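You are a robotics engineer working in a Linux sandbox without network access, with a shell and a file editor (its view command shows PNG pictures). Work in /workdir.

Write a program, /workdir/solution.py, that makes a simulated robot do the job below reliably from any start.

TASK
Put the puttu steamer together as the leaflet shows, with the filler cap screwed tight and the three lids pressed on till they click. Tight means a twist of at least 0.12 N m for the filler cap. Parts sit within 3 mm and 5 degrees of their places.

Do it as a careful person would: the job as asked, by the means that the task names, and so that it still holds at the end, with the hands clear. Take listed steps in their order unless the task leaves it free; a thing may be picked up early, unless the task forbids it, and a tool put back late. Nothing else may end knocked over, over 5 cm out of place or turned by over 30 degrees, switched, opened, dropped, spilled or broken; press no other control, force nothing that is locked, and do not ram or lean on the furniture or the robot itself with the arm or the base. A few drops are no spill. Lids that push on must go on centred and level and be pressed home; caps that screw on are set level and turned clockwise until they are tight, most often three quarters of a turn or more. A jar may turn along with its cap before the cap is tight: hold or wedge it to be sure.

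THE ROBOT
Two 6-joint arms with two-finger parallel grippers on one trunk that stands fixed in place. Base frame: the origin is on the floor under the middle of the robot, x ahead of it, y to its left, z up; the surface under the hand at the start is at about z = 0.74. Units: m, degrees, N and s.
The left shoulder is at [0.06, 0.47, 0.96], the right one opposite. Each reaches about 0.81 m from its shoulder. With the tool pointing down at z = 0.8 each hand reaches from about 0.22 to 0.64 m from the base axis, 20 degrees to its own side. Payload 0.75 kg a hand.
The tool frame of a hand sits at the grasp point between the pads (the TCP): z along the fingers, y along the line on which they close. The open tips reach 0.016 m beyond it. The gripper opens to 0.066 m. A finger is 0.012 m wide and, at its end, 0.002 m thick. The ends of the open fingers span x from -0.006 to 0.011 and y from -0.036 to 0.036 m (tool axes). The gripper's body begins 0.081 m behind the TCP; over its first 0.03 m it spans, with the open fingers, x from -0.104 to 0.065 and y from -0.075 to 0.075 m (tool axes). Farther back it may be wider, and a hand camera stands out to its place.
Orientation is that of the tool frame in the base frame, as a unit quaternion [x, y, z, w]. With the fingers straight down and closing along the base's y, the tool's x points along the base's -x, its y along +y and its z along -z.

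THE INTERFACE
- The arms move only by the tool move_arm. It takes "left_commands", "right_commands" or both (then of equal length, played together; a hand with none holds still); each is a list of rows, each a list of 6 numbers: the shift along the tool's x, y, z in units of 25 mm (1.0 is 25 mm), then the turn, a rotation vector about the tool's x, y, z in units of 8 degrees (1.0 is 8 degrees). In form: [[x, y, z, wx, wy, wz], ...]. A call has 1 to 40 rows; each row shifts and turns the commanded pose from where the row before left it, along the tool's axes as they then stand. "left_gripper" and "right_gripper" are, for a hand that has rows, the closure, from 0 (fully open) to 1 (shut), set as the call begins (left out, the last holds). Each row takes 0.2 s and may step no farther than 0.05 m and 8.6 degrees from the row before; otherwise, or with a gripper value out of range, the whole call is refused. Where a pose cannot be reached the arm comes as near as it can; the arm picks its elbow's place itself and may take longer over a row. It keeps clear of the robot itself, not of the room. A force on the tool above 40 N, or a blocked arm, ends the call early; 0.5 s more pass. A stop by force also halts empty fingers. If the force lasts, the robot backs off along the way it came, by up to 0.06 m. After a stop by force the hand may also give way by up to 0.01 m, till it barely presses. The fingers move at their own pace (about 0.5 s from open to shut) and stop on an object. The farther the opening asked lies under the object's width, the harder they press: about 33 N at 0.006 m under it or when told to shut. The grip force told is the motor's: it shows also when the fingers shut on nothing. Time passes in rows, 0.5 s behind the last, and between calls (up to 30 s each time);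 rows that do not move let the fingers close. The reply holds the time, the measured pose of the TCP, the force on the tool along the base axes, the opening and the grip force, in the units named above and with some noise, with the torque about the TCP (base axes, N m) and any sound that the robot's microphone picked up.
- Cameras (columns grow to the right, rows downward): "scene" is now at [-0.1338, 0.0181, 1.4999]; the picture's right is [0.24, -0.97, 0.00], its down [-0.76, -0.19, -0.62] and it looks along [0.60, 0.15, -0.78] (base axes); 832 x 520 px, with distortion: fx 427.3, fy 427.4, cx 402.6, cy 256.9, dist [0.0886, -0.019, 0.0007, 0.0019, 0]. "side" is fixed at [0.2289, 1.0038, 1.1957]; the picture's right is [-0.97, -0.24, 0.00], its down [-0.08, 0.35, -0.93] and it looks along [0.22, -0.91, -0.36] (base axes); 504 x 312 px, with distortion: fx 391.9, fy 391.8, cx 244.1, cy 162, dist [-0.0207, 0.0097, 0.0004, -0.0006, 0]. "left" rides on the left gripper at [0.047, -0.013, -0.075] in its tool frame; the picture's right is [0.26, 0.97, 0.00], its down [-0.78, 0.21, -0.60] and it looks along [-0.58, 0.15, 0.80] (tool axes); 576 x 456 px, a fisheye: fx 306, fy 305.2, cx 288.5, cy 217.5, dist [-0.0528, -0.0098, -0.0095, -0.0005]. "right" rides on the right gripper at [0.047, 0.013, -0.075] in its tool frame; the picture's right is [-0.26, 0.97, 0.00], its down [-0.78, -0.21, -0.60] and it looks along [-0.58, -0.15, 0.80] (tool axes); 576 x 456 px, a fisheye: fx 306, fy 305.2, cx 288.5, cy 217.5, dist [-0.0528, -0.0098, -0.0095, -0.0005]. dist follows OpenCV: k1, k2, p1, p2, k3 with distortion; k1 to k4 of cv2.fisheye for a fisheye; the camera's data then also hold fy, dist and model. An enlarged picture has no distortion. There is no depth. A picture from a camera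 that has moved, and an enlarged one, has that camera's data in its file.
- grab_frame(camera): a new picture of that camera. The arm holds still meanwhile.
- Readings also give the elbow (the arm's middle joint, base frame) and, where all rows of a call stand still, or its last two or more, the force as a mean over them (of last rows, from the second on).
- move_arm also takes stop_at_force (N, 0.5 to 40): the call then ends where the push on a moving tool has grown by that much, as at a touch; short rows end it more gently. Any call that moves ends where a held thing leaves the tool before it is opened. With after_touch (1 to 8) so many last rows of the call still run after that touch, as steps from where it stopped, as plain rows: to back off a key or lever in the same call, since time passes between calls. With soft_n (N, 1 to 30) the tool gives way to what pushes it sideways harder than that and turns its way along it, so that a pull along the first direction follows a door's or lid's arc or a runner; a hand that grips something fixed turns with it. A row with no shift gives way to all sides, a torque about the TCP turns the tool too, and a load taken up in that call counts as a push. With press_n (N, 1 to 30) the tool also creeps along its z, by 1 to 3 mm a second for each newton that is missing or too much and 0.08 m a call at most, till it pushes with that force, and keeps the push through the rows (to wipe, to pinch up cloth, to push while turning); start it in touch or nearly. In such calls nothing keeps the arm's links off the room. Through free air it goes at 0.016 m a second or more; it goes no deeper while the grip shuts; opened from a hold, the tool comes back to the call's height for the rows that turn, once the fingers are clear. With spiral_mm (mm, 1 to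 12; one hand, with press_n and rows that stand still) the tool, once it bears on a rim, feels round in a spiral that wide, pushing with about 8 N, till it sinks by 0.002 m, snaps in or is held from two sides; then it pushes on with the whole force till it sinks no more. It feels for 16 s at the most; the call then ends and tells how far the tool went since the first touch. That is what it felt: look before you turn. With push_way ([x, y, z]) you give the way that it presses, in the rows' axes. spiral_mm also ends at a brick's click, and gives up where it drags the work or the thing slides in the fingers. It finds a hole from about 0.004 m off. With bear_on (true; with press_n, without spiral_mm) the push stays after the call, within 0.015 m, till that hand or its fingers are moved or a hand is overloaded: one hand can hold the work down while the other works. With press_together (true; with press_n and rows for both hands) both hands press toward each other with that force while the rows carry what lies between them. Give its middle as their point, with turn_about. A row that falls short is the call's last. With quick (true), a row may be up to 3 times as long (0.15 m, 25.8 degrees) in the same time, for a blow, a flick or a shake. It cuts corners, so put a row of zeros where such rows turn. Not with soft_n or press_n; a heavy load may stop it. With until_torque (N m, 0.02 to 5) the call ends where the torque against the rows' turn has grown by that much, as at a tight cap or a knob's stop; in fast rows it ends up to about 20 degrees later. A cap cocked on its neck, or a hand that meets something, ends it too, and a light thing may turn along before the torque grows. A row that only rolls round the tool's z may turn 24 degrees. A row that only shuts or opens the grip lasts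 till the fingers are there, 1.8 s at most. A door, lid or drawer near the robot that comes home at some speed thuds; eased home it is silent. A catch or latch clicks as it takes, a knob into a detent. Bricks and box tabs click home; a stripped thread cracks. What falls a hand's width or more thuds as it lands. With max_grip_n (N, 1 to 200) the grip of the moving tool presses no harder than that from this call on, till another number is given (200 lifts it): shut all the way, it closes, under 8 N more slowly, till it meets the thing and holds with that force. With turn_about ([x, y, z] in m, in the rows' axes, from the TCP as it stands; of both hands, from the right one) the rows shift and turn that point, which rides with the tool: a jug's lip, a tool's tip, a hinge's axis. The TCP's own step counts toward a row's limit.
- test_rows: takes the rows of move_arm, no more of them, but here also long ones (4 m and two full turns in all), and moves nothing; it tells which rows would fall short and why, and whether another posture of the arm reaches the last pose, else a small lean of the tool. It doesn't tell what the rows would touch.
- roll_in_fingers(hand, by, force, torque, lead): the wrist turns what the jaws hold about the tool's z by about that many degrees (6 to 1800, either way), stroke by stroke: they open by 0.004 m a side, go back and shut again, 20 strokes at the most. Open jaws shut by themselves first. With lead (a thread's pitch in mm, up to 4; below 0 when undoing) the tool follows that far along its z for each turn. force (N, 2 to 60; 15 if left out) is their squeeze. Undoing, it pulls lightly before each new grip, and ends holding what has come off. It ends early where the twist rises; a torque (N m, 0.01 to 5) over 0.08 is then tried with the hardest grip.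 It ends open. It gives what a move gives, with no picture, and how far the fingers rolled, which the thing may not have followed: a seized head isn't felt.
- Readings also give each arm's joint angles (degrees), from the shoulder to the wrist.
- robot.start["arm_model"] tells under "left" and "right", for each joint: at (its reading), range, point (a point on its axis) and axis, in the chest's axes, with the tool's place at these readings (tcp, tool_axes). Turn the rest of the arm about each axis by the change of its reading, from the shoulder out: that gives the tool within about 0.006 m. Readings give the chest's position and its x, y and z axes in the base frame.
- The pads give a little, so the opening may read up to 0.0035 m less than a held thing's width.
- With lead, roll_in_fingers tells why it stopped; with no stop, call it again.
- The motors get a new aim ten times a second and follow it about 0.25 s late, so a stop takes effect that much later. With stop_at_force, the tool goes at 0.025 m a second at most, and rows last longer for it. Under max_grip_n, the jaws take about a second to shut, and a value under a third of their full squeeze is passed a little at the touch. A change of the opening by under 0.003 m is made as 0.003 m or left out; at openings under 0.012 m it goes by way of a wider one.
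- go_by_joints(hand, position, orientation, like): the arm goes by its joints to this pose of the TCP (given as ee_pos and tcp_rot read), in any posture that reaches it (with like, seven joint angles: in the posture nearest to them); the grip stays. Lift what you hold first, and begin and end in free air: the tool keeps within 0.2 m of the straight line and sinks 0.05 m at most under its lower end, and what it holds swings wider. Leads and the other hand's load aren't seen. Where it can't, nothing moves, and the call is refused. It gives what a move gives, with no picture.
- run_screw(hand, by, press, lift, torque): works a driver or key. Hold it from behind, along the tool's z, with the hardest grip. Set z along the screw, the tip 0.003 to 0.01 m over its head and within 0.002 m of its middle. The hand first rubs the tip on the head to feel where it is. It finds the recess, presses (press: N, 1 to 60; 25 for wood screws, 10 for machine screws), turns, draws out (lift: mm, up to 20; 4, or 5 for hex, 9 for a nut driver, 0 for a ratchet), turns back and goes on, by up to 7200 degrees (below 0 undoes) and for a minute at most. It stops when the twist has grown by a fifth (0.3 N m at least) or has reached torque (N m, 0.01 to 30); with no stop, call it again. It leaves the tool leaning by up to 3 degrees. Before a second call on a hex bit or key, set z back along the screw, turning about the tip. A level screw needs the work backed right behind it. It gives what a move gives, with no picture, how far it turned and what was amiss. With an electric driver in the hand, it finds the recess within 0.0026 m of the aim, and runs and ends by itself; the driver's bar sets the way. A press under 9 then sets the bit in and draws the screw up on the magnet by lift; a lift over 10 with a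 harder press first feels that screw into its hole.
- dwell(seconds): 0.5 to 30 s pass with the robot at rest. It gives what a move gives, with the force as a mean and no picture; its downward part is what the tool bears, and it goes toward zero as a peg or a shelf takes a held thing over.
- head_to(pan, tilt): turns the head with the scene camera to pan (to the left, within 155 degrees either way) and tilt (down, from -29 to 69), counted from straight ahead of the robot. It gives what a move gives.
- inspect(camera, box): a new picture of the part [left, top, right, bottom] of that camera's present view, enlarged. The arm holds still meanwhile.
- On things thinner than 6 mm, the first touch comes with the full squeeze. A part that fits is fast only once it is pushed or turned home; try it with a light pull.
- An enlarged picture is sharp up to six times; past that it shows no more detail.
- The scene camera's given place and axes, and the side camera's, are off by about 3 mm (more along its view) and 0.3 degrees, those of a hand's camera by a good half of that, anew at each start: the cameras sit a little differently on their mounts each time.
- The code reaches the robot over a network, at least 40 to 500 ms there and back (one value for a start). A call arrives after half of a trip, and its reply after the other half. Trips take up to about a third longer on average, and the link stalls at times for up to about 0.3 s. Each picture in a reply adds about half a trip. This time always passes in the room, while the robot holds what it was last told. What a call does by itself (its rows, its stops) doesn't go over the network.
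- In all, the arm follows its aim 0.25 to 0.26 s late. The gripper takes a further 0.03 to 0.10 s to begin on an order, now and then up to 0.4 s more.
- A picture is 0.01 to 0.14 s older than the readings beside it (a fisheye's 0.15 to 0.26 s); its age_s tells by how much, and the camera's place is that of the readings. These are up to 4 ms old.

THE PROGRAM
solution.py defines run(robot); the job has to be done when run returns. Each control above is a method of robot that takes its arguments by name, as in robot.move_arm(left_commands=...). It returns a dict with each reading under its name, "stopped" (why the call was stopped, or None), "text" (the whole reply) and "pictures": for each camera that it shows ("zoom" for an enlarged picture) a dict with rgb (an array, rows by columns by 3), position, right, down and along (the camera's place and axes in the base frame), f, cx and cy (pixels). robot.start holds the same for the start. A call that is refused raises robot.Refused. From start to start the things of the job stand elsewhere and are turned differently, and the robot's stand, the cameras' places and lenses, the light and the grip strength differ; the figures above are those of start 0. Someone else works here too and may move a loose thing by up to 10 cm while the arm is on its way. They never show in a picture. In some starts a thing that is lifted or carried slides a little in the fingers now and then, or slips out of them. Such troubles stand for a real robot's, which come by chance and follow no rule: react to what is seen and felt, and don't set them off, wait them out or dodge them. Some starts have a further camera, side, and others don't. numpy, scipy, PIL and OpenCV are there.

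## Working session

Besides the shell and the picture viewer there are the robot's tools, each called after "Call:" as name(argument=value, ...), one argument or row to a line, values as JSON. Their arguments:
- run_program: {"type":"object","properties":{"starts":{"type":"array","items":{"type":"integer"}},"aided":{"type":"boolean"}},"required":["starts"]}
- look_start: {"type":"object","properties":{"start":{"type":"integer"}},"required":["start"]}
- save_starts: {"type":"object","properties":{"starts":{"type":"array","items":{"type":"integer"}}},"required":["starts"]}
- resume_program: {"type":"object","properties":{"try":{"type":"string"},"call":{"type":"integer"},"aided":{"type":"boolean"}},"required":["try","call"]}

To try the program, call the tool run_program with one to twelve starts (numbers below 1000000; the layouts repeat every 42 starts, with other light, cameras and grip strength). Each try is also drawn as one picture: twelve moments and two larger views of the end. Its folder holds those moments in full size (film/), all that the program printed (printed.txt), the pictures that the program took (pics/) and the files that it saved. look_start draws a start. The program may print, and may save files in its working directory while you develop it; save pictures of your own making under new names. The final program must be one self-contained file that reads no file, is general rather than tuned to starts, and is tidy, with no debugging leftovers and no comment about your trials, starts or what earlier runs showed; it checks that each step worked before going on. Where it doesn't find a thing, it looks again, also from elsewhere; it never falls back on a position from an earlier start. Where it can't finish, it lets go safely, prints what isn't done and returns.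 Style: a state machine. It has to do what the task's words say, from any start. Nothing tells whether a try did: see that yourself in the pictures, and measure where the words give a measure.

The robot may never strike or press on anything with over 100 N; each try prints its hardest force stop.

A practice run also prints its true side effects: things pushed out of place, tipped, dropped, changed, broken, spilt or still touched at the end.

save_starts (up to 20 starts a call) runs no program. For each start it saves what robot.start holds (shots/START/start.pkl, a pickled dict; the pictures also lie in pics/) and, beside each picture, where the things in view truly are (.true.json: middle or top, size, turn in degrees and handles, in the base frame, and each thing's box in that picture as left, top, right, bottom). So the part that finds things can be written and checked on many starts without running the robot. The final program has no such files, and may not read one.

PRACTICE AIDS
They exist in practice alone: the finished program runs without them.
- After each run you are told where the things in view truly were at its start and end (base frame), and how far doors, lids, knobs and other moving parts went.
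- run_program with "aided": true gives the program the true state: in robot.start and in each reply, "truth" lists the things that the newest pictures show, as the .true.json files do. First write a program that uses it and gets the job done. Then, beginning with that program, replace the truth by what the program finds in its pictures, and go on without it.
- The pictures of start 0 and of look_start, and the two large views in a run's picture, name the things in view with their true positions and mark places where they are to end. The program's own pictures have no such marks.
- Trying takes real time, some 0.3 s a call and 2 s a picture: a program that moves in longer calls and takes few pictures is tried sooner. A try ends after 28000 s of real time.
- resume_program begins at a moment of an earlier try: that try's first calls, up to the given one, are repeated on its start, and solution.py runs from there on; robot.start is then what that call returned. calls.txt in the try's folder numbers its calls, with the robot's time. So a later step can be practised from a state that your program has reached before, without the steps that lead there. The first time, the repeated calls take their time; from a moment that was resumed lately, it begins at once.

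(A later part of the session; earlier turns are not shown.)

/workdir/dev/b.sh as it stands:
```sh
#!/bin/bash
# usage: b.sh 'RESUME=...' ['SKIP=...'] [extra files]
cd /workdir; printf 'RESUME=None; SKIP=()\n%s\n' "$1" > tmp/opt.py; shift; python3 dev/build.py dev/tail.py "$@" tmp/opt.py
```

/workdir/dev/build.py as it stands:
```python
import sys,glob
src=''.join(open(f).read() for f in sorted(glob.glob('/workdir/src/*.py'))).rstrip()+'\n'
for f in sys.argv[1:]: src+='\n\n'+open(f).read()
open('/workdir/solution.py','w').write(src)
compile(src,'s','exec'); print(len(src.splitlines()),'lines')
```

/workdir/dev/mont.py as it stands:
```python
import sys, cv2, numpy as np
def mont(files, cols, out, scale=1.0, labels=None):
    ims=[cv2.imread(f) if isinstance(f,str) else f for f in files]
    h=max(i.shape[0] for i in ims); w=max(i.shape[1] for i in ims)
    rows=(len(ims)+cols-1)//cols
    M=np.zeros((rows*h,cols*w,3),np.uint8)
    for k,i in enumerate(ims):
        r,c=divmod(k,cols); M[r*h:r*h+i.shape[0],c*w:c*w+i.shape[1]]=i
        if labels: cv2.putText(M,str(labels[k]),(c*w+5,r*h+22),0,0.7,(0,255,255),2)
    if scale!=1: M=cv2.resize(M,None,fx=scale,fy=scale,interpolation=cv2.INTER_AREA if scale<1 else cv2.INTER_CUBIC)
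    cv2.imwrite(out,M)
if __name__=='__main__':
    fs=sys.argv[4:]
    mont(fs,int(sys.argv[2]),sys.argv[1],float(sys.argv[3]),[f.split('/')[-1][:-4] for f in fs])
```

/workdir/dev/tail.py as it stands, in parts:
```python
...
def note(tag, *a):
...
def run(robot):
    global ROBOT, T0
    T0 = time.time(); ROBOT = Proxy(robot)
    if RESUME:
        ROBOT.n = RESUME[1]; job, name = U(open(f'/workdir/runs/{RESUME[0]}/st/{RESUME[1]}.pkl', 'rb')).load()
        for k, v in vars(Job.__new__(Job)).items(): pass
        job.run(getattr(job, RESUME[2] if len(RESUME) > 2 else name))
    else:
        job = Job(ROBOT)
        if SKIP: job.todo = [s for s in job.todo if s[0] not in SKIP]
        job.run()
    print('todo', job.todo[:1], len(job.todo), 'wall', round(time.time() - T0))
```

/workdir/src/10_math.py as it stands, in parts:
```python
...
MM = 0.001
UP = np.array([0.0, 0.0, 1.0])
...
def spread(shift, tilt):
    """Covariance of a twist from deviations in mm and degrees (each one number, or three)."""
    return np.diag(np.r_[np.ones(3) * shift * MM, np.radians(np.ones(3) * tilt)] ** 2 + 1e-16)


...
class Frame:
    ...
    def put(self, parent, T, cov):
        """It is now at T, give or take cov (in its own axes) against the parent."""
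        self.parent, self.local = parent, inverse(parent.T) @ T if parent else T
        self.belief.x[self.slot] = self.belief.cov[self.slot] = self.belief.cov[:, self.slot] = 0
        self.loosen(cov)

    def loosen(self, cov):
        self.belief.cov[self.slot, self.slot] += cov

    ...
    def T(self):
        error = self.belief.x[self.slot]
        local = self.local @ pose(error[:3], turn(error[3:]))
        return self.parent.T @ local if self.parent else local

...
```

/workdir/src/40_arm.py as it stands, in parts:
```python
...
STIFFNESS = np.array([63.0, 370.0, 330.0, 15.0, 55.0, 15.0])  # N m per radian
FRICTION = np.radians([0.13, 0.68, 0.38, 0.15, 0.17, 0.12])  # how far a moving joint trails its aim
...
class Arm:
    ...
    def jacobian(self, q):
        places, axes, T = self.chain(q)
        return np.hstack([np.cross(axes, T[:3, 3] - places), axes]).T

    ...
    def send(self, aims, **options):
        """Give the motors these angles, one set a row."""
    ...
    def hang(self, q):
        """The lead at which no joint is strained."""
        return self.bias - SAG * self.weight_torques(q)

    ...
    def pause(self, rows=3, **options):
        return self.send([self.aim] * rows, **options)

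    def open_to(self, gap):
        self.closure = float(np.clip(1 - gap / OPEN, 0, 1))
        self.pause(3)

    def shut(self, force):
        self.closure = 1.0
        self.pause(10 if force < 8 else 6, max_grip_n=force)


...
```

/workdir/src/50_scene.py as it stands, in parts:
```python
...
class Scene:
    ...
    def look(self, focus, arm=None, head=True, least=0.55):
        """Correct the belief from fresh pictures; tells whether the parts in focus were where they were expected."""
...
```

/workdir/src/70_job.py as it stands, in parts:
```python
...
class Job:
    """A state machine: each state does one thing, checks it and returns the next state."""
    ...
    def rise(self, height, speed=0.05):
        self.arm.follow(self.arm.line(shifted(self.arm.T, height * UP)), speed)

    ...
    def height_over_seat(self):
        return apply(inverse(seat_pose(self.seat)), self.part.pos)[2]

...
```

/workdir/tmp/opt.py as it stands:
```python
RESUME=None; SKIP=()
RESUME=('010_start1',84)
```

```bash
cd /workdir && cat runs/011_start1/log.txt; sed -n 82,110p runs/011_start1/calls.txt
```

```text
  84    0.0 state choose [('ring', 0)] left cpu 0 wall 0
  84    0.0 plans [(np.float64(0.6), 'left', array([0.3 , 0.16, 0.75]), 0)]
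  84    0.0 state approach [('cap', 0)] left cpu 0 wall 0
  90  142.0 look True 0.84/469 cap 0.88/89 u 2.9 low:sleeve 0.37/53
  90  142.0 state grasp [('cap', 0)] left cpu 1 wall 12
  94  150.7 grasp cap 0.0249 [ 0.65 -0.41  1.47 -0.25 -0.15  0.16]
  95  153.1 state carry [('cap', 0)] left cpu 1 wall 25
  95  153.1 way 0.001 [-33.97  49.01  55.67  -0.65  74.66   1.44] 0.0
  97  158.8 state align [('cap', 0)] left cpu 1 wall 34
 100  159.8 look True 0.91/505 cap 0.86/57 | 0.92/867 cap 0.90/23 u 1.1 low:
 104  164.3 look True 0.94/426 cap 0.91/56 | 0.93/832 cap 0.97/22 u 1.3 low:
 104  164.3 second look [ 1.35 -0.95 13.88] [ 1.17 -0.95 13.89]
 115  198.0 settled 0.2067
 115  198.0 state insert [('cap', 0)] left cpu 3 wall 93
 116  200.4 enter 8.0 [-0.85  0.68  5.3 ] [-0.5  0.1 -1.8]
 117  202.6 enter 8.0 [-0.62  0.24  5.31] [-2.5  1.8  0.8]
 117  202.6 state _screw [('cap', 0)] left cpu 3 wall 104
 117  202.6 screw0 q6 1.4 lead [ 0.03  0.5   0.1  -0.02 -0.1  -0.09] pos [-0.62  0.24  5.31] F [-2.5  1.8  0.8] T [-0.14 -0.19 -0.02] 0.0246
 120  203.6 look True 0.92/361 cap 0.87/55 | 0.92/784 cap 0.97/22 u 3.1 low:
 120  203.6 seen q6 1.4 lead [ 0.03  0.5   0.1  -0.02 -0.1  -0.09] pos [-0.    0.21  5.39] F [-2.7  2.3  0.2] T [-0.14 -0.16 -0.03] 0.0246
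 121  206.1 press 3 q6 1.4 lead [-0.    0.86  0.64  0.03 -0.07  0.  ] pos [0.05 0.12 5.29] F [ 1.1 -1.2  4.5] T [-0.14 -0.09 -0.03] 0.0246
 122  207.7 press 8 q6 1.5 lead [ 0.11  1.31  0.61 -0.05  0.26 -0.09] pos [0.   0.19 4.24] F [ 4.1 -3.6 11.2] T [ 0.07  0.25 -0.06] 0.0244
 125  208.7 look False 0.82/356 cap 0.21/55 | 0.93/783 cap 0.80/22 u 2.3 low:cap 0.36/77
 125  208.7 look False 0.82/356 cap 0.21/55 | 0.93/783 cap 0.80/22 u 2.3 low:cap 0.36/77
 125  208.7 seen q6 1.5 lead [ 0.11  1.31  0.61 -0.05  0.26 -0.09] pos [0.   0.19 4.24] F [ 4.7 -2.8 10.3] T [ 0.06  0.2  -0.13] 0.0244
 126  211.3 turn q6 20.5 lead [ 0.14  1.32  0.51 -0.08  0.25  0.94] pos [-0.06  0.68  3.82] F [-0.4  1.1  8.2] T [-0.22 -0.1   0.06] 0.0242
 127  212.7 turn q6 40.9 lead [ 0.13  1.32  0.54 -0.06  0.16  0.54] pos [0.22 0.8  4.01] F [-1.1 -0.8  7.3] T [-0.2  -0.01  0.04] 0.0242
 128  214.1 turn q6 60.9 lead [ 0.12  1.32  0.5  -0.    0.24  0.5 ] pos [0.46 0.53 3.82] F [ 5.1 -3.9 11.6] T [0.17 0.19 0.04] 0.0242
 129  215.5 turn q6 80.8 lead [ 0.15  1.35  0.44 -0.03  0.25  0.67] pos [0.49 0.47 3.69] F [ 6.2 -3.8 12.4] T [0.17 0.19 0.02] 0.0242
 130  216.8 turn q6 100.8 lead [0.11 1.34 0.42 0.07 0.22 0.6 ] pos [0.54 0.32 3.55] F [ 5.6 -3.5 12.7] T [0.16 0.17 0.03] 0.0242
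 131  218.2 turn q6 121.0 lead [0.11 1.39 0.33 0.05 0.27 0.39] pos [0.53 0.17 3.57] F [ 1.2 -1.2 10.1] T [0.05 0.05 0.03] 0.0242
 132  219.6 turn q6 140.9 lead [0.09 1.38 0.31 0.05 0.24 0.48] pos [0.46 0.13 3.35] F [ 0.4 -1.3  9.9] T [0.02 0.01 0.03] 0.0242
 133  221.0 turn q6 161.1 lead [0.1  1.37 0.3  0.01 0.22 0.33] pos [ 0.31 -0.    3.24] F [-2.   1.1  9.5] T [-0.03  0.    0.02] 0.0242
 139  234.5 look True 0.95/1008 cap 0.91/125 | 0.93/822 cap 0.97/25 u 3.6 low:
 139  234.5 back q6 -159.7 lead [ 0.02  0.12 -0.07  0.05 -0.11 -0.28] pos [ 0.13 -0.12  4.65] F [-2.9  3.4 -1.7] T [-0.14 -0.15  0.  ] 0.0363
 141  239.3 again q6 -159.7 lead [0.02 1.35 0.68 0.1  0.21 0.02] pos [ 0.35 -0.19  4.31] F [ 3.7 -3.1 10.8] T [-0.13  0.1   0.04] 0.0242
 142  240.7 turn q6 -139.8 lead [0.01 1.34 0.69 0.09 0.13 0.17] pos [ 0.31 -0.09  4.25] F [-2.6  0.9  6.9] T [-0.16 -0.24  0.04] 0.0242
 143  242.1 turn q6 -119.9 lead [ 0.03  1.3   0.74 -0.01  0.1   0.25] pos [ 0.4  -0.24  4.18] F [-2.3  1.8  6.4] T [-0.17 -0.22  0.01] 0.0242
 144  243.7 turn q6 -99.6 lead [-0.03  1.32  0.72  0.09  0.06 -0.07] pos [ 0.28 -0.    4.22] F [ 5.4 -3.2  8.3] T [0.23 0.04 0.02] 0.0242
 145  245.1 turn q6 -79.8 lead [-0.02  1.31  0.72  0.07  0.08  0.18] pos [ 0.14 -0.11  4.16] F [-3.5  2.2  5.8] T [-0.19 -0.25  0.05] 0.0242
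 146  246.5 turn q6 -59.8 lead [-0.01  1.28  0.74  0.07  0.08  0.12] pos [-0.13 -0.25  3.99] F [-1.8  1.2  6.3] T [-0.2  -0.24 -0.01] 0.0242
 147  247.9 turn q6 -39.8 lead [0.01 1.27 0.74 0.05 0.1  0.12] pos [-0.33 -0.24  3.93] F [-2.9  1.   6.1] T [-0.18 -0.17  0.02] 0.0242
 148  249.3 turn q6 -19.8 lead [0.07 1.26 0.74 0.06 0.12 0.15] pos [-0.94 -0.46  3.78] F [-1.6  1.7  6.8] T [-0.15 -0.17  0.06] 0.0242
 149  250.7 turn q6 0.1 lead [ 0.11  1.24  0.74 -0.    0.08  0.21] pos [-1.22 -0.18  3.62] F [-2.4  0.   7.2] T [-0.21 -0.18  0.02] 0.0242
 150  252.1 turn q6 20.1 lead [ 0.14  1.23  0.75 -0.02  0.    0.25] pos [-1.61  0.1   3.56] F [ 4.2 -2.9  9.5] T [-0.04  0.16  0.07] 0.0242
 151  253.4 turn q6 40.2 lead [ 0.17  1.3   0.63 -0.02  0.1   0.19] pos [-1.83  0.32  3.6 ] F [-3.3  2.1  3.6] T [-0.11 -0.26  0.04] 0.0242
 152  254.8 turn q6 60.3 lead [ 0.18  1.32  0.56 -0.02  0.12  0.07] pos [-1.93  0.63  3.39] F [ 5.9 -3.4 11.7] T [ 0.11  0.16 -0.01] 0.0242
 153  256.2 turn q6 80.1 lead [0.17 1.35 0.45 0.06 0.18 0.21] pos [-2.09  0.89  3.19] F [ 4.7 -3.9 11.7] T [0.09 0.16 0.05] 0.0242
 154  257.7 turn q6 100.3 lead [0.18 1.38 0.34 0.03 0.22 0.06] pos [-2.08  1.26  2.84] F [ 4.8 -3.8 12.2] T [0.12 0.13 0.03] 0.0242
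 155  259.1 turn q6 120.3 lead [0.17 1.42 0.23 0.03 0.29 0.06] pos [-1.91  1.5   2.67] F [ 3.5 -1.9 11. ] T [0.1  0.13 0.03] 0.0242
 156  260.4 turn q6 140.4 lead [ 0.14  1.41  0.22  0.02  0.27 -0.03] pos [-1.55  1.67  2.56] F [ 1.3 -0.6 10.5] T [0.01 0.04 0.03] 0.0242
 157  261.9 turn q6 160.3 lead [0.09 1.42 0.2  0.06 0.24 0.01] pos [-1.26  1.85  2.52] F [ 2.4 -1.3  9.9] T [0.02 0.06 0.03] 0.0242
 163  275.4 look True 0.88/1005 cap 0.84/123 | 0.60/809 cap 0.98/28 u 6.3 low:
 163  275.4 back q6 -159.6 lead [ 0.01  0.06 -0.01  0.05  0.11 -0.29] pos [-0.19  0.64  2.26] F [-0.7  1.4 -1.1] T [-0.09 -0.14 -0.01] 0.0361
 165  280.5 again q6 -159.6 lead [ 0.    1.31  0.76  0.18  0.08 -0.23] pos [-0.11  0.56  2.03] F [-2.2  1.2  6.2] T [-0.16 -0.22  0.01] 0.0242
 166  281.9 turn q6 -140.0 lead [-0.01  1.36  0.66  0.13  0.2   0.2 ] pos [0.13 0.54 1.99] F [ 1.6 -1.3  8.7] T [-0.13 -0.16  0.01] 0.0242
 167  283.3 turn q6 -120.1 lead [0.01 1.3  0.77 0.08 0.11 0.31] pos [0.21 0.35 1.9 ] F [-1.3  2.2  5.4] T [-0.2  -0.26  0.05] 0.0242
 168  284.7 turn q6 -99.7 lead [ 0.01  1.29  0.76  0.08  0.12 -0.1 ] pos [0.13 0.22 1.82] F [-1.9  1.   6.1] T [-0.15 -0.26  0.06] 0.0242
 169  286.1 turn q6 -80.1 lead [0.   1.28 0.77 0.08 0.14 0.3 ] pos [0.11 0.09 1.75] F [-2.3  0.7  6.1] T [-0.2  -0.23  0.03] 0.0242
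 170  287.5 turn q6 -60.1 lead [-0.01  1.23  0.83  0.14  0.07  0.29] pos [-0.14 -0.    1.61] F [-1.7  1.6  5.6] T [-0.24 -0.2   0.03] 0.0242
 171  288.9 turn q6 -39.7 lead [ 0.01  1.23  0.81  0.12  0.06 -0.1 ] pos [-0.41  0.08  1.5 ] F [-2.5  2.3  5.6] T [-0.22 -0.26  0.04] 0.0242
 172  290.4 turn q6 -19.7 lead [ 0.06  1.22  0.79  0.03  0.11 -0.11] pos [-0.6  -0.02  1.35] F [ 0.4 -1.1  8.4] T [-0.13 -0.19  0.02] 0.0242
 173  291.8 turn q6 0.0 lead [0.07 1.22 0.8  0.03 0.07 0.14] pos [-0.8   0.15  1.35] F [ 1.2 -1.1  7.1] T [-0.15 -0.12  0.05] 0.0242
 174  293.2 turn q6 20.1 lead [0.08 1.21 0.78 0.02 0.05 0.11] pos [-1.06  0.34  1.23] F [ 4.7 -3.5  9.3] T [-0.05  0.22  0.07] 0.0242
 175  294.6 turn q6 40.3 lead [ 0.06  1.31  0.62  0.11  0.19 -0.12] pos [-1.31  0.54  1.26] F [-2.1 -0.1  4.8] T [-0.16 -0.25  0.03] 0.0242
 176  295.9 turn q6 60.0 lead [ 0.12  1.28  0.64 -0.05  0.12  0.17] pos [-1.36  0.86  1.14] F [-2.4  1.5  4.9] T [-0.17 -0.33  0.04] 0.0242
 177  297.3 turn q6 80.6 lead [ 0.05  1.28  0.58  0.17  0.17 -0.42] pos [-1.47  0.99  0.88] F [ 2.9 -2.3  9. ] T [ 0.09 -0.13  0.04] 0.0242
 178  298.8 turn q6 100.1 lead [ 0.12  1.31  0.5  -0.05  0.26  0.09] pos [-1.19  1.25  0.73] F [ 6.8 -4.7 12.6] T [0.11 0.18 0.06] 0.0242
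 179  300.1 turn q6 119.9 lead [0.1  1.29 0.47 0.03 0.32 0.23] pos [-1.21  1.15  0.4 ] F [ 5.7 -3.8 11.8] T [0.14 0.16 0.04] 0.0242
 180  301.5 turn q6 140.1 lead [0.09 1.28 0.46 0.02 0.32 0.11] pos [-0.97  1.3   0.22] F [ 5.8 -3.6 11.1] T [0.1  0.15 0.02] 0.0242
 181  303.0 turn q6 160.3 lead [ 0.1   1.31  0.38 -0.05  0.4  -0.08] pos [-0.75  1.39  0.06] F [ 5.  -4.8 12.1] T [0.11 0.15 0.04] 0.0242
 184  304.0 look True 0.78/627 cap 0.87/54 | 0.52/745 cap 0.82/31 u 3.5 low:plate 0.57/883,sleeve 0.54/119
 184  304.0 end q6 160.3 lead [ 0.09  1.31  0.38 -0.01  0.4  -0.09] pos [-0.64  0.58 -0.03] F [ 6.  -3.7 11.8] T [0.12 0.21 0.02] 0.0242
 190  311.0 look True 0.76/765 cap 0.90/101 | 0.50/865 cap 0.49/73 u 2.7 low:plate 0.55/1007,sleeve 0.54/117,lid 0.31/30,lid 0.51/31
 190  311.0 final q6 160.9 lead [-0.03 -0.09  0.13  0.02 -0.31 -0.37] pos [-0.76  0.51  0.15] F [-3.9  2.6 -2.6] T [-0.11 -0.17  0.  ] 0.0363
82 132.2 s move_arm
83 132.3 s grab_frame
84 132.4 s inspect
85 134.1 s move_arm
86 136.4 s move_arm
87 139.2 s move_arm
88 141.0 s move_arm
89 142.0 s move_arm
90 142.1 s grab_frame
91 144.5 s move_arm
92 146.9 s move_arm
93 148.3 s move_arm
94 150.7 s move_arm
95 153.1 s move_arm
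96 156.6 s move_arm
97 158.8 s move_arm
98 159.8 s move_arm
99 159.9 s grab_frame
100 160.0 s inspect
101 163.3 s move_arm
102 164.3 s move_arm
103 164.4 s grab_frame
104 164.6 s inspect
105 167.1 s move_arm
106 170.9 s move_arm
107 172.3 s move_arm
108 176.1 s move_arm
109 179.9 s move_arm
110 183.8 s move_arm
```

```bash
cd /workdir/runs/011_start1 && ls . ov && python3 ../../dev/mont.py ../../tmp/m.png 3 0.75 ov/0120_0.jpg ov/0125_0.jpg ov/0139_0.jpg ov/0163_0.jpg ov/0184_0.jpg ov/0190_0.jpg && python3 ../../dev/mont.py ../../tmp/m2.png 2 0.75 ov/0120_1.jpg ov/0139_1.jpg ov/0163_1.jpg ov/0190_1.jpg
```

```text
.:
calls.txt
film
film.png
log.txt
ov
pics
printed.txt
solution.py
st

ov:
0090_0.jpg
0100_0.jpg
0100_1.jpg
0104_0.jpg
0104_1.jpg
0120_0.jpg
0120_1.jpg
0125_0.jpg
0125_1.jpg
0139_0.jpg
0139_1.jpg
0163_0.jpg
0163_1.jpg
0184_0.jpg
0184_1.jpg
0190_0.jpg
0190_1.jpg
```

View /workdir/tmp/m.png

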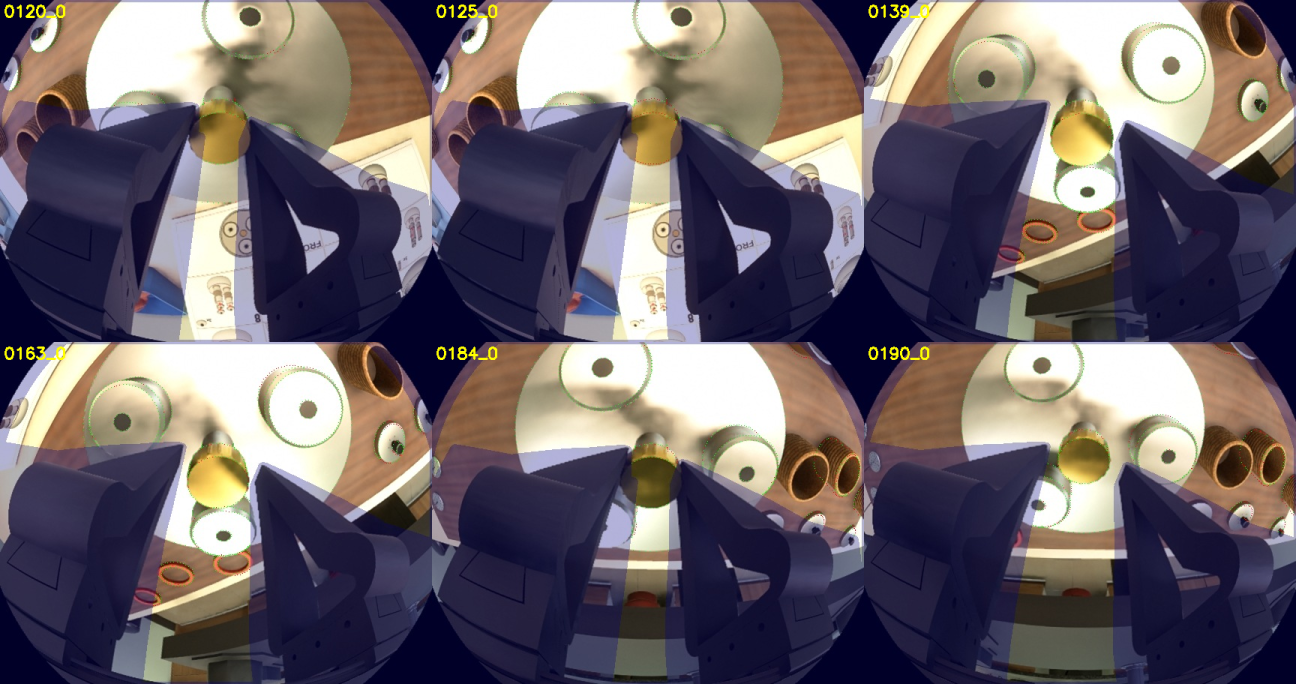

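View /workdir/tmp/m2.png

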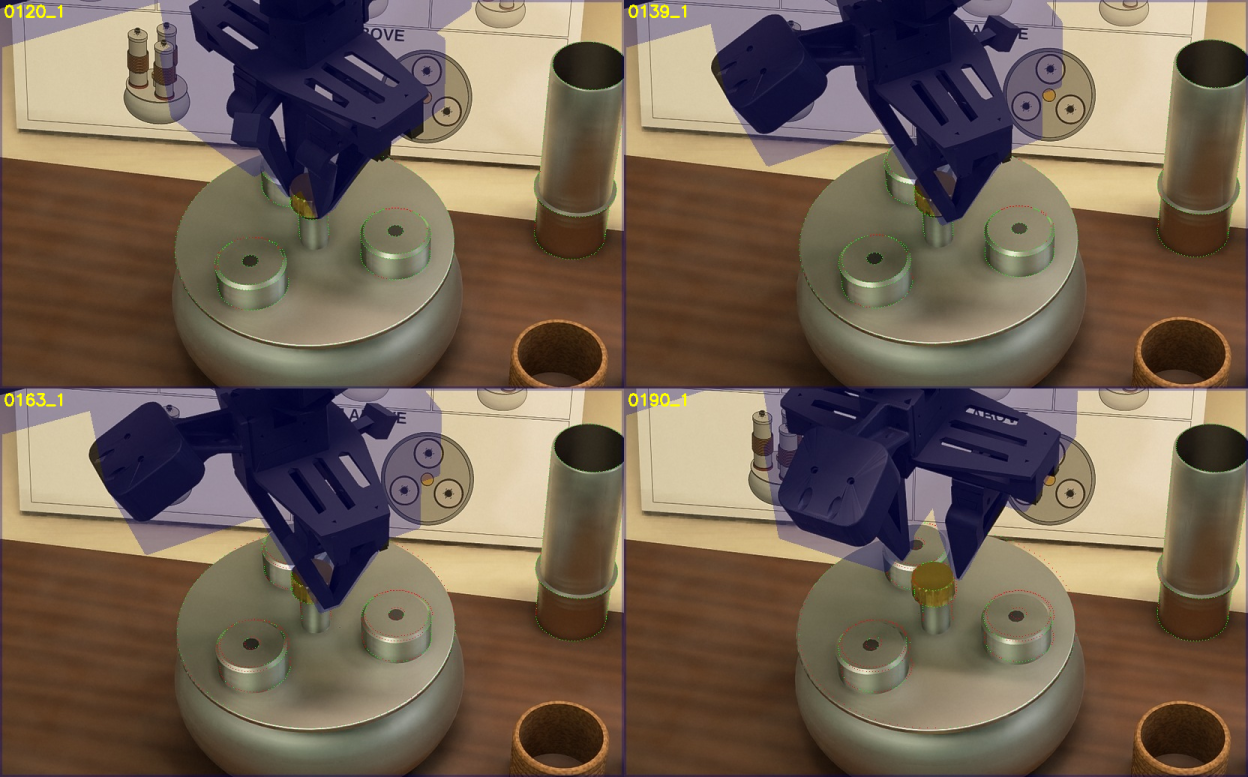

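```bash
cd /workdir && cat > tmp/x_cap.py <<'EOF'
def screw(self):
    arm, part, seat = self.arm, self.part, self.seat
    def say(tag):
        note(tag, 'q6 %.1f'%np.degrees(arm.q[5]), 'lead %.2f'%np.degrees(arm.aim-arm.q-arm.hang(arm.q))[5], 'z %.2f'%(self.height_over_seat()/MM), 'Fz', arm.force[2], 'Tz', arm.torque[2], arm.gap)
    def lead(F):
        d = arm.jacobian(arm.q).T @ np.r_[-F*UP,0,0,0] / STIFFNESS
        return d + np.sign(d)*FRICTION*(abs(d)>0.2*FRICTION)
    arm.send([arm.q + arm.hang(arm.q)+lead(8)]*4); say('press')
    total=0; high=0
    for k in range(60):
        if arm.aim[5] > np.radians(159):
            a = arm.aim.copy(); a[:5] = (arm.q + arm.hang(arm.q))[:5]; arm.send([a]*2); arm.open_to(0.036)
            part.put(seat.holder, part.T, spread(1,1)); arm.load=None
            b = a.copy(); b[5] = np.radians(-160); arm.send(np.vstack([np.linspace(a,b,16)[1:],b]))
            seat.holder.loosen(spread((1.5,1.5,0.1),(0.1,0.1,2)))
            if total>700: arm.pause(2); self.scene.look([part], arm, head=False); say('back')
            arm.shut(25); part.put(arm, part.T, spread(1,1)); arm.load=part
            arm.send([arm.q + arm.hang(arm.q)+lead(10)]*4); say('again')
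        step = min(160 if total<790 else 10, 160-np.degrees(arm.aim[5])); total+=step
        a = arm.aim.copy(); b = a.copy(); b[5] += np.radians(step)
        arm.send(np.vstack([np.linspace(a,b,2+int(step/20))[1:], b, b])); say('turn %d'%total)
        high += abs(arm.torque[2])>0.2
        if abs(arm.torque[2])>0.4 or high>3 or total>1150: break
    arm.send([arm.q + arm.hang(arm.q)] * 2); arm.open_to(0.036)
    part.put(seat.holder, part.T, spread(1,1)); arm.load=None
    seat.holder.loosen(spread((1.5,1.5,0.1),(0.1,0.1,10)))
    y0=seat.holder.T[:2,0]
    self.rise(0.02); arm.pause(2); self.scene.look([part], arm); say('final'); note('yaw',y0,seat.holder.T[:2,0])
    self.fitted[self.todo.pop(0)]=part
    return self.finish
Job.screw = screw
EOF
sed -i 's/getattr(job, RESUME\[2\] if len(RESUME) > 2 else name)/getattr(job, RESUME[2] if len(RESUME) > 2 else name.lstrip("_"))/' dev/tail.py
dev/b.sh "RESUME=('011_start1',117)" tmp/x_cap.py
```

```text
1413 lines
```

Call:
resume_program(
  try="011_start1",
  call=117,
)

```text
start 1: the program ran to its end; ended at 301 s after 61 calls; force stops 0; side effects: none; picture: runs/012_start1/film.png
truly, at the start (base frame, m): puttu pot middle [0.492, 0.178, 0.794], turned 90.0 degrees; nozzle plate middle [0.498, 0.393, 0.774], turned 87.0 degrees; sealing ring middle [0.324, 0.481, 0.755], turned 113.0 degrees; puttu tube middle [0.611, 0.023, 0.827], turned 82.0 degrees; coir sleeve middle [0.457, 0.018, 0.777], turned 90.0 degrees; stemmed sieve middle [0.523, 0.554, 0.814], turned 96.0 degrees; sealing ring middle [0.344, 0.378, 0.755], turned 90.0 degrees; puttu tube middle [0.599, -0.062, 0.827], turned 90.0 degrees; coir sleeve middle [0.469, -0.056, 0.777], turned 87.0 degrees; stemmed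 sieve middle [0.454, 0.526, 0.814], turned 118.0 degrees; sealing ring middle [0.315, 0.29, 0.755], turned 8.0 degrees; puttu tube middle [0.578, -0.227, 0.827], turned -154.0 degrees; coir sleeve middle [0.415, -0.209, 0.777], turned -39.0 degrees; stemmed sieve middle [0.384, 0.564, 0.814], turned -169.0 degrees; filler cap middle [0.303, 0.165, 0.759], turned -95.0 degrees; tube lid middle [0.352, 0.018, 0.765], turned 90.0 degrees
truly, at the end (base frame, m): puttu pot middle [0.485, 0.185, 0.794], turned 79.0 degrees; nozzle plate middle [0.486, 0.187, 0.852], turned 38.0 degrees; sealing ring middle [0.324, 0.481, 0.755], turned 113.0 degrees; puttu tube middle [0.611, 0.023, 0.827], turned 82.0 degrees; coir sleeve middle [0.457, 0.018, 0.777], turned 90.0 degrees; stemmed sieve middle [0.523, 0.554, 0.814], turned 96.0 degrees; sealing ring middle [0.344, 0.378, 0.755], turned 90.0 degrees; puttu tube middle [0.599, -0.062, 0.827], turned 90.0 degrees; coir sleeve middle [0.469, -0.056, 0.777], turned 87.0 degrees; stemmed sieve middle [0.454, 0.526, 0.814], turned 118.0 degrees; sealing ring middle [0.315, 0.29, 0.755], turned 8.0 degrees; puttu tube middle [0.578, -0.227, 0.827], turned -154.0 degrees; coir sleeve middle [0.415, -0.209, 0.777], turned -39.0 degrees; stemmed sieve middle [0.384, 0.564, 0.814], turned -169.0 degrees; filler cap middle [0.486, 0.187, 0.873], turned -95.0 degrees; tube lid middle [0.352, 0.018, 0.765], turned 90.0 degrees
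todo [('ring', 0)] 15 wall 262
```

```bash
cd /workdir && cat runs/012_start1/log.txt
```

```text
 117    0.0 state screw [('cap', 0)] left cpu 0 wall 0
 118  204.0 press q6 1.7 lead -0.29 z 3.92 Fz 10.9 Tz -0.12 0.0244
 119  206.6 turn 158 q6 159.8 lead 0.25 z 2.76 Fz 10.4 Tz 0.04 0.024
 124  216.9 again q6 -159.9 lead -0.00 z 2.66 Fz 11.0 Tz -0.02 0.024
 125  219.7 turn 318 q6 -0.2 lead 0.28 z 1.53 Fz 8.0 Tz 0.06 0.024
 126  222.3 turn 478 q6 159.5 lead 0.57 z 0.61 Fz 5.0 Tz 0.03 0.024
 131  232.1 again q6 -159.9 lead 0.12 z 0.67 Fz 12.0 Tz 0.04 0.0242
 132  234.9 turn 638 q6 -0.3 lead 0.44 z -1.95 Fz 10.9 Tz 0.02 0.024
 133  237.5 turn 798 q6 159.6 lead 0.49 z -3.29 Fz 8.1 Tz 0.03 0.024
 138  244.7 look True 0.91/1004 cap 0.66/122 u 4.0 low:
 138  244.7 back q6 -159.9 lead -0.04 z -2.18 Fz -0.9 Tz 0.02 0.0361
 140  249.0 again q6 -160.1 lead 0.10 z -2.60 Fz 9.8 Tz 0.0 0.0242
 141  250.2 turn 808 q6 -150.4 lead 0.37 z -2.55 Fz 11.3 Tz 0.06 0.024
 142  251.4 turn 818 q6 -140.2 lead 0.20 z -2.72 Fz 11.4 Tz 0.04 0.024
 143  252.6 turn 828 q6 -130.5 lead 0.42 z -2.84 Fz 10.2 Tz 0.06 0.024
 144  253.8 turn 838 q6 -120.4 lead 0.37 z -2.94 Fz 10.2 Tz 0.05 0.024
 145  255.0 turn 848 q6 -110.3 lead 0.28 z -3.26 Fz 10.1 Tz 0.03 0.024
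 146  256.2 turn 858 q6 -100.3 lead 0.27 z -3.29 Fz 9.7 Tz 0.01 0.024
 147  257.5 turn 868 q6 -90.3 lead 0.26 z -3.39 Fz 9.9 Tz 0.03 0.024
 148  258.6 turn 878 q6 -80.2 lead 0.19 z -3.56 Fz 9.7 Tz 0.03 0.024
 149  259.9 turn 888 q6 -70.3 lead 0.30 z -3.66 Fz 11.8 Tz 0.02 0.024
 150  261.1 turn 898 q6 -60.2 lead 0.20 z -3.71 Fz 8.4 Tz 0.03 0.024
 151  262.3 turn 908 q6 -50.6 lead 0.52 z -5.46 Fz 12.4 Tz 0.04 0.024
 152  263.5 turn 918 q6 -40.2 lead 0.17 z -5.48 Fz 7.7 Tz 0.02 0.024
 153  264.7 turn 928 q6 -30.3 lead 0.29 z -5.57 Fz 10.7 Tz 0.05 0.024
 154  265.9 turn 938 q6 -20.3 lead 0.30 z -5.76 Fz 10.5 Tz 0.06 0.024
 155  267.1 turn 948 q6 -10.1 lead 0.07 z -5.92 Fz 11.2 Tz 0.04 0.024
 156  268.3 turn 958 q6 -0.5 lead 0.49 z -5.96 Fz 10.1 Tz 0.09 0.024
 157  269.5 turn 968 q6 9.5 lead 0.49 z -6.05 Fz 11.0 Tz 0.04 0.024
 158  270.7 turn 978 q6 19.7 lead 0.31 z -6.15 Fz 6.5 Tz 0.07 0.024
 159  271.9 turn 988 q6 29.6 lead 0.36 z -6.40 Fz 10.9 Tz 0.09 0.024
 160  273.1 turn 998 q6 39.9 lead 0.11 z -6.32 Fz 7.0 Tz 0.04 0.024
 161  274.3 turn 1008 q6 49.6 lead 0.35 z -6.36 Fz 6.2 Tz 0.05 0.024
 162  275.5 turn 1018 q6 59.7 lead 0.25 z -6.41 Fz 5.9 Tz 0.02 0.024
 163  276.7 turn 1028 q6 69.6 lead 0.32 z -6.58 Fz 11.5 Tz 0.08 0.024
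 164  278.1 turn 1038 q6 79.7 lead 0.28 z -6.58 Fz 5.9 Tz 0.02 0.024
 165  279.3 turn 1048 q6 90.0 lead -0.04 z -6.55 Fz 5.7 Tz 0.03 0.024
 166  280.5 turn 1058 q6 99.3 lead 0.66 z -6.63 Fz 5.5 Tz 0.09 0.024
 167  281.7 turn 1068 q6 108.7 lead 1.25 z -7.13 Fz 9.6 Tz 0.2 0.024
 168  282.9 turn 1078 q6 118.8 lead 1.16 z -7.32 Fz 7.7 Tz 0.27 0.024
 169  284.1 turn 1088 q6 128.2 lead 1.78 z -7.53 Fz 8.4 Tz 0.24 0.0242
 170  285.3 turn 1098 q6 138.3 lead 1.68 z -7.76 Fz 8.0 Tz 0.26 0.0242
 171  286.5 turn 1108 q6 148.4 lead 1.58 z -7.91 Fz 5.1 Tz 0.24 0.0244
 177  292.7 look False 0.55/687 cap 0.53/94 | 0.51/801 cap 0.31/71 u 3.0 low:pot 0.15/52,plate 0.35/873,cap 0.44/165
 177  292.7 look False 0.55/687 cap 0.52/95 | 0.51/802 cap 0.34/72 u 3.0 low:pot 0.15/52,plate 0.35/872,cap 0.45/167
 177  292.7 final q6 148.4 lead 0.01 z -8.33 Fz 0.8 Tz 0.0 0.0363
 177  292.7 yaw [0.91 0.41] [0.91 0.41]
 177  292.7 state finish [('ring', 0)] left cpu 4 wall 254
```

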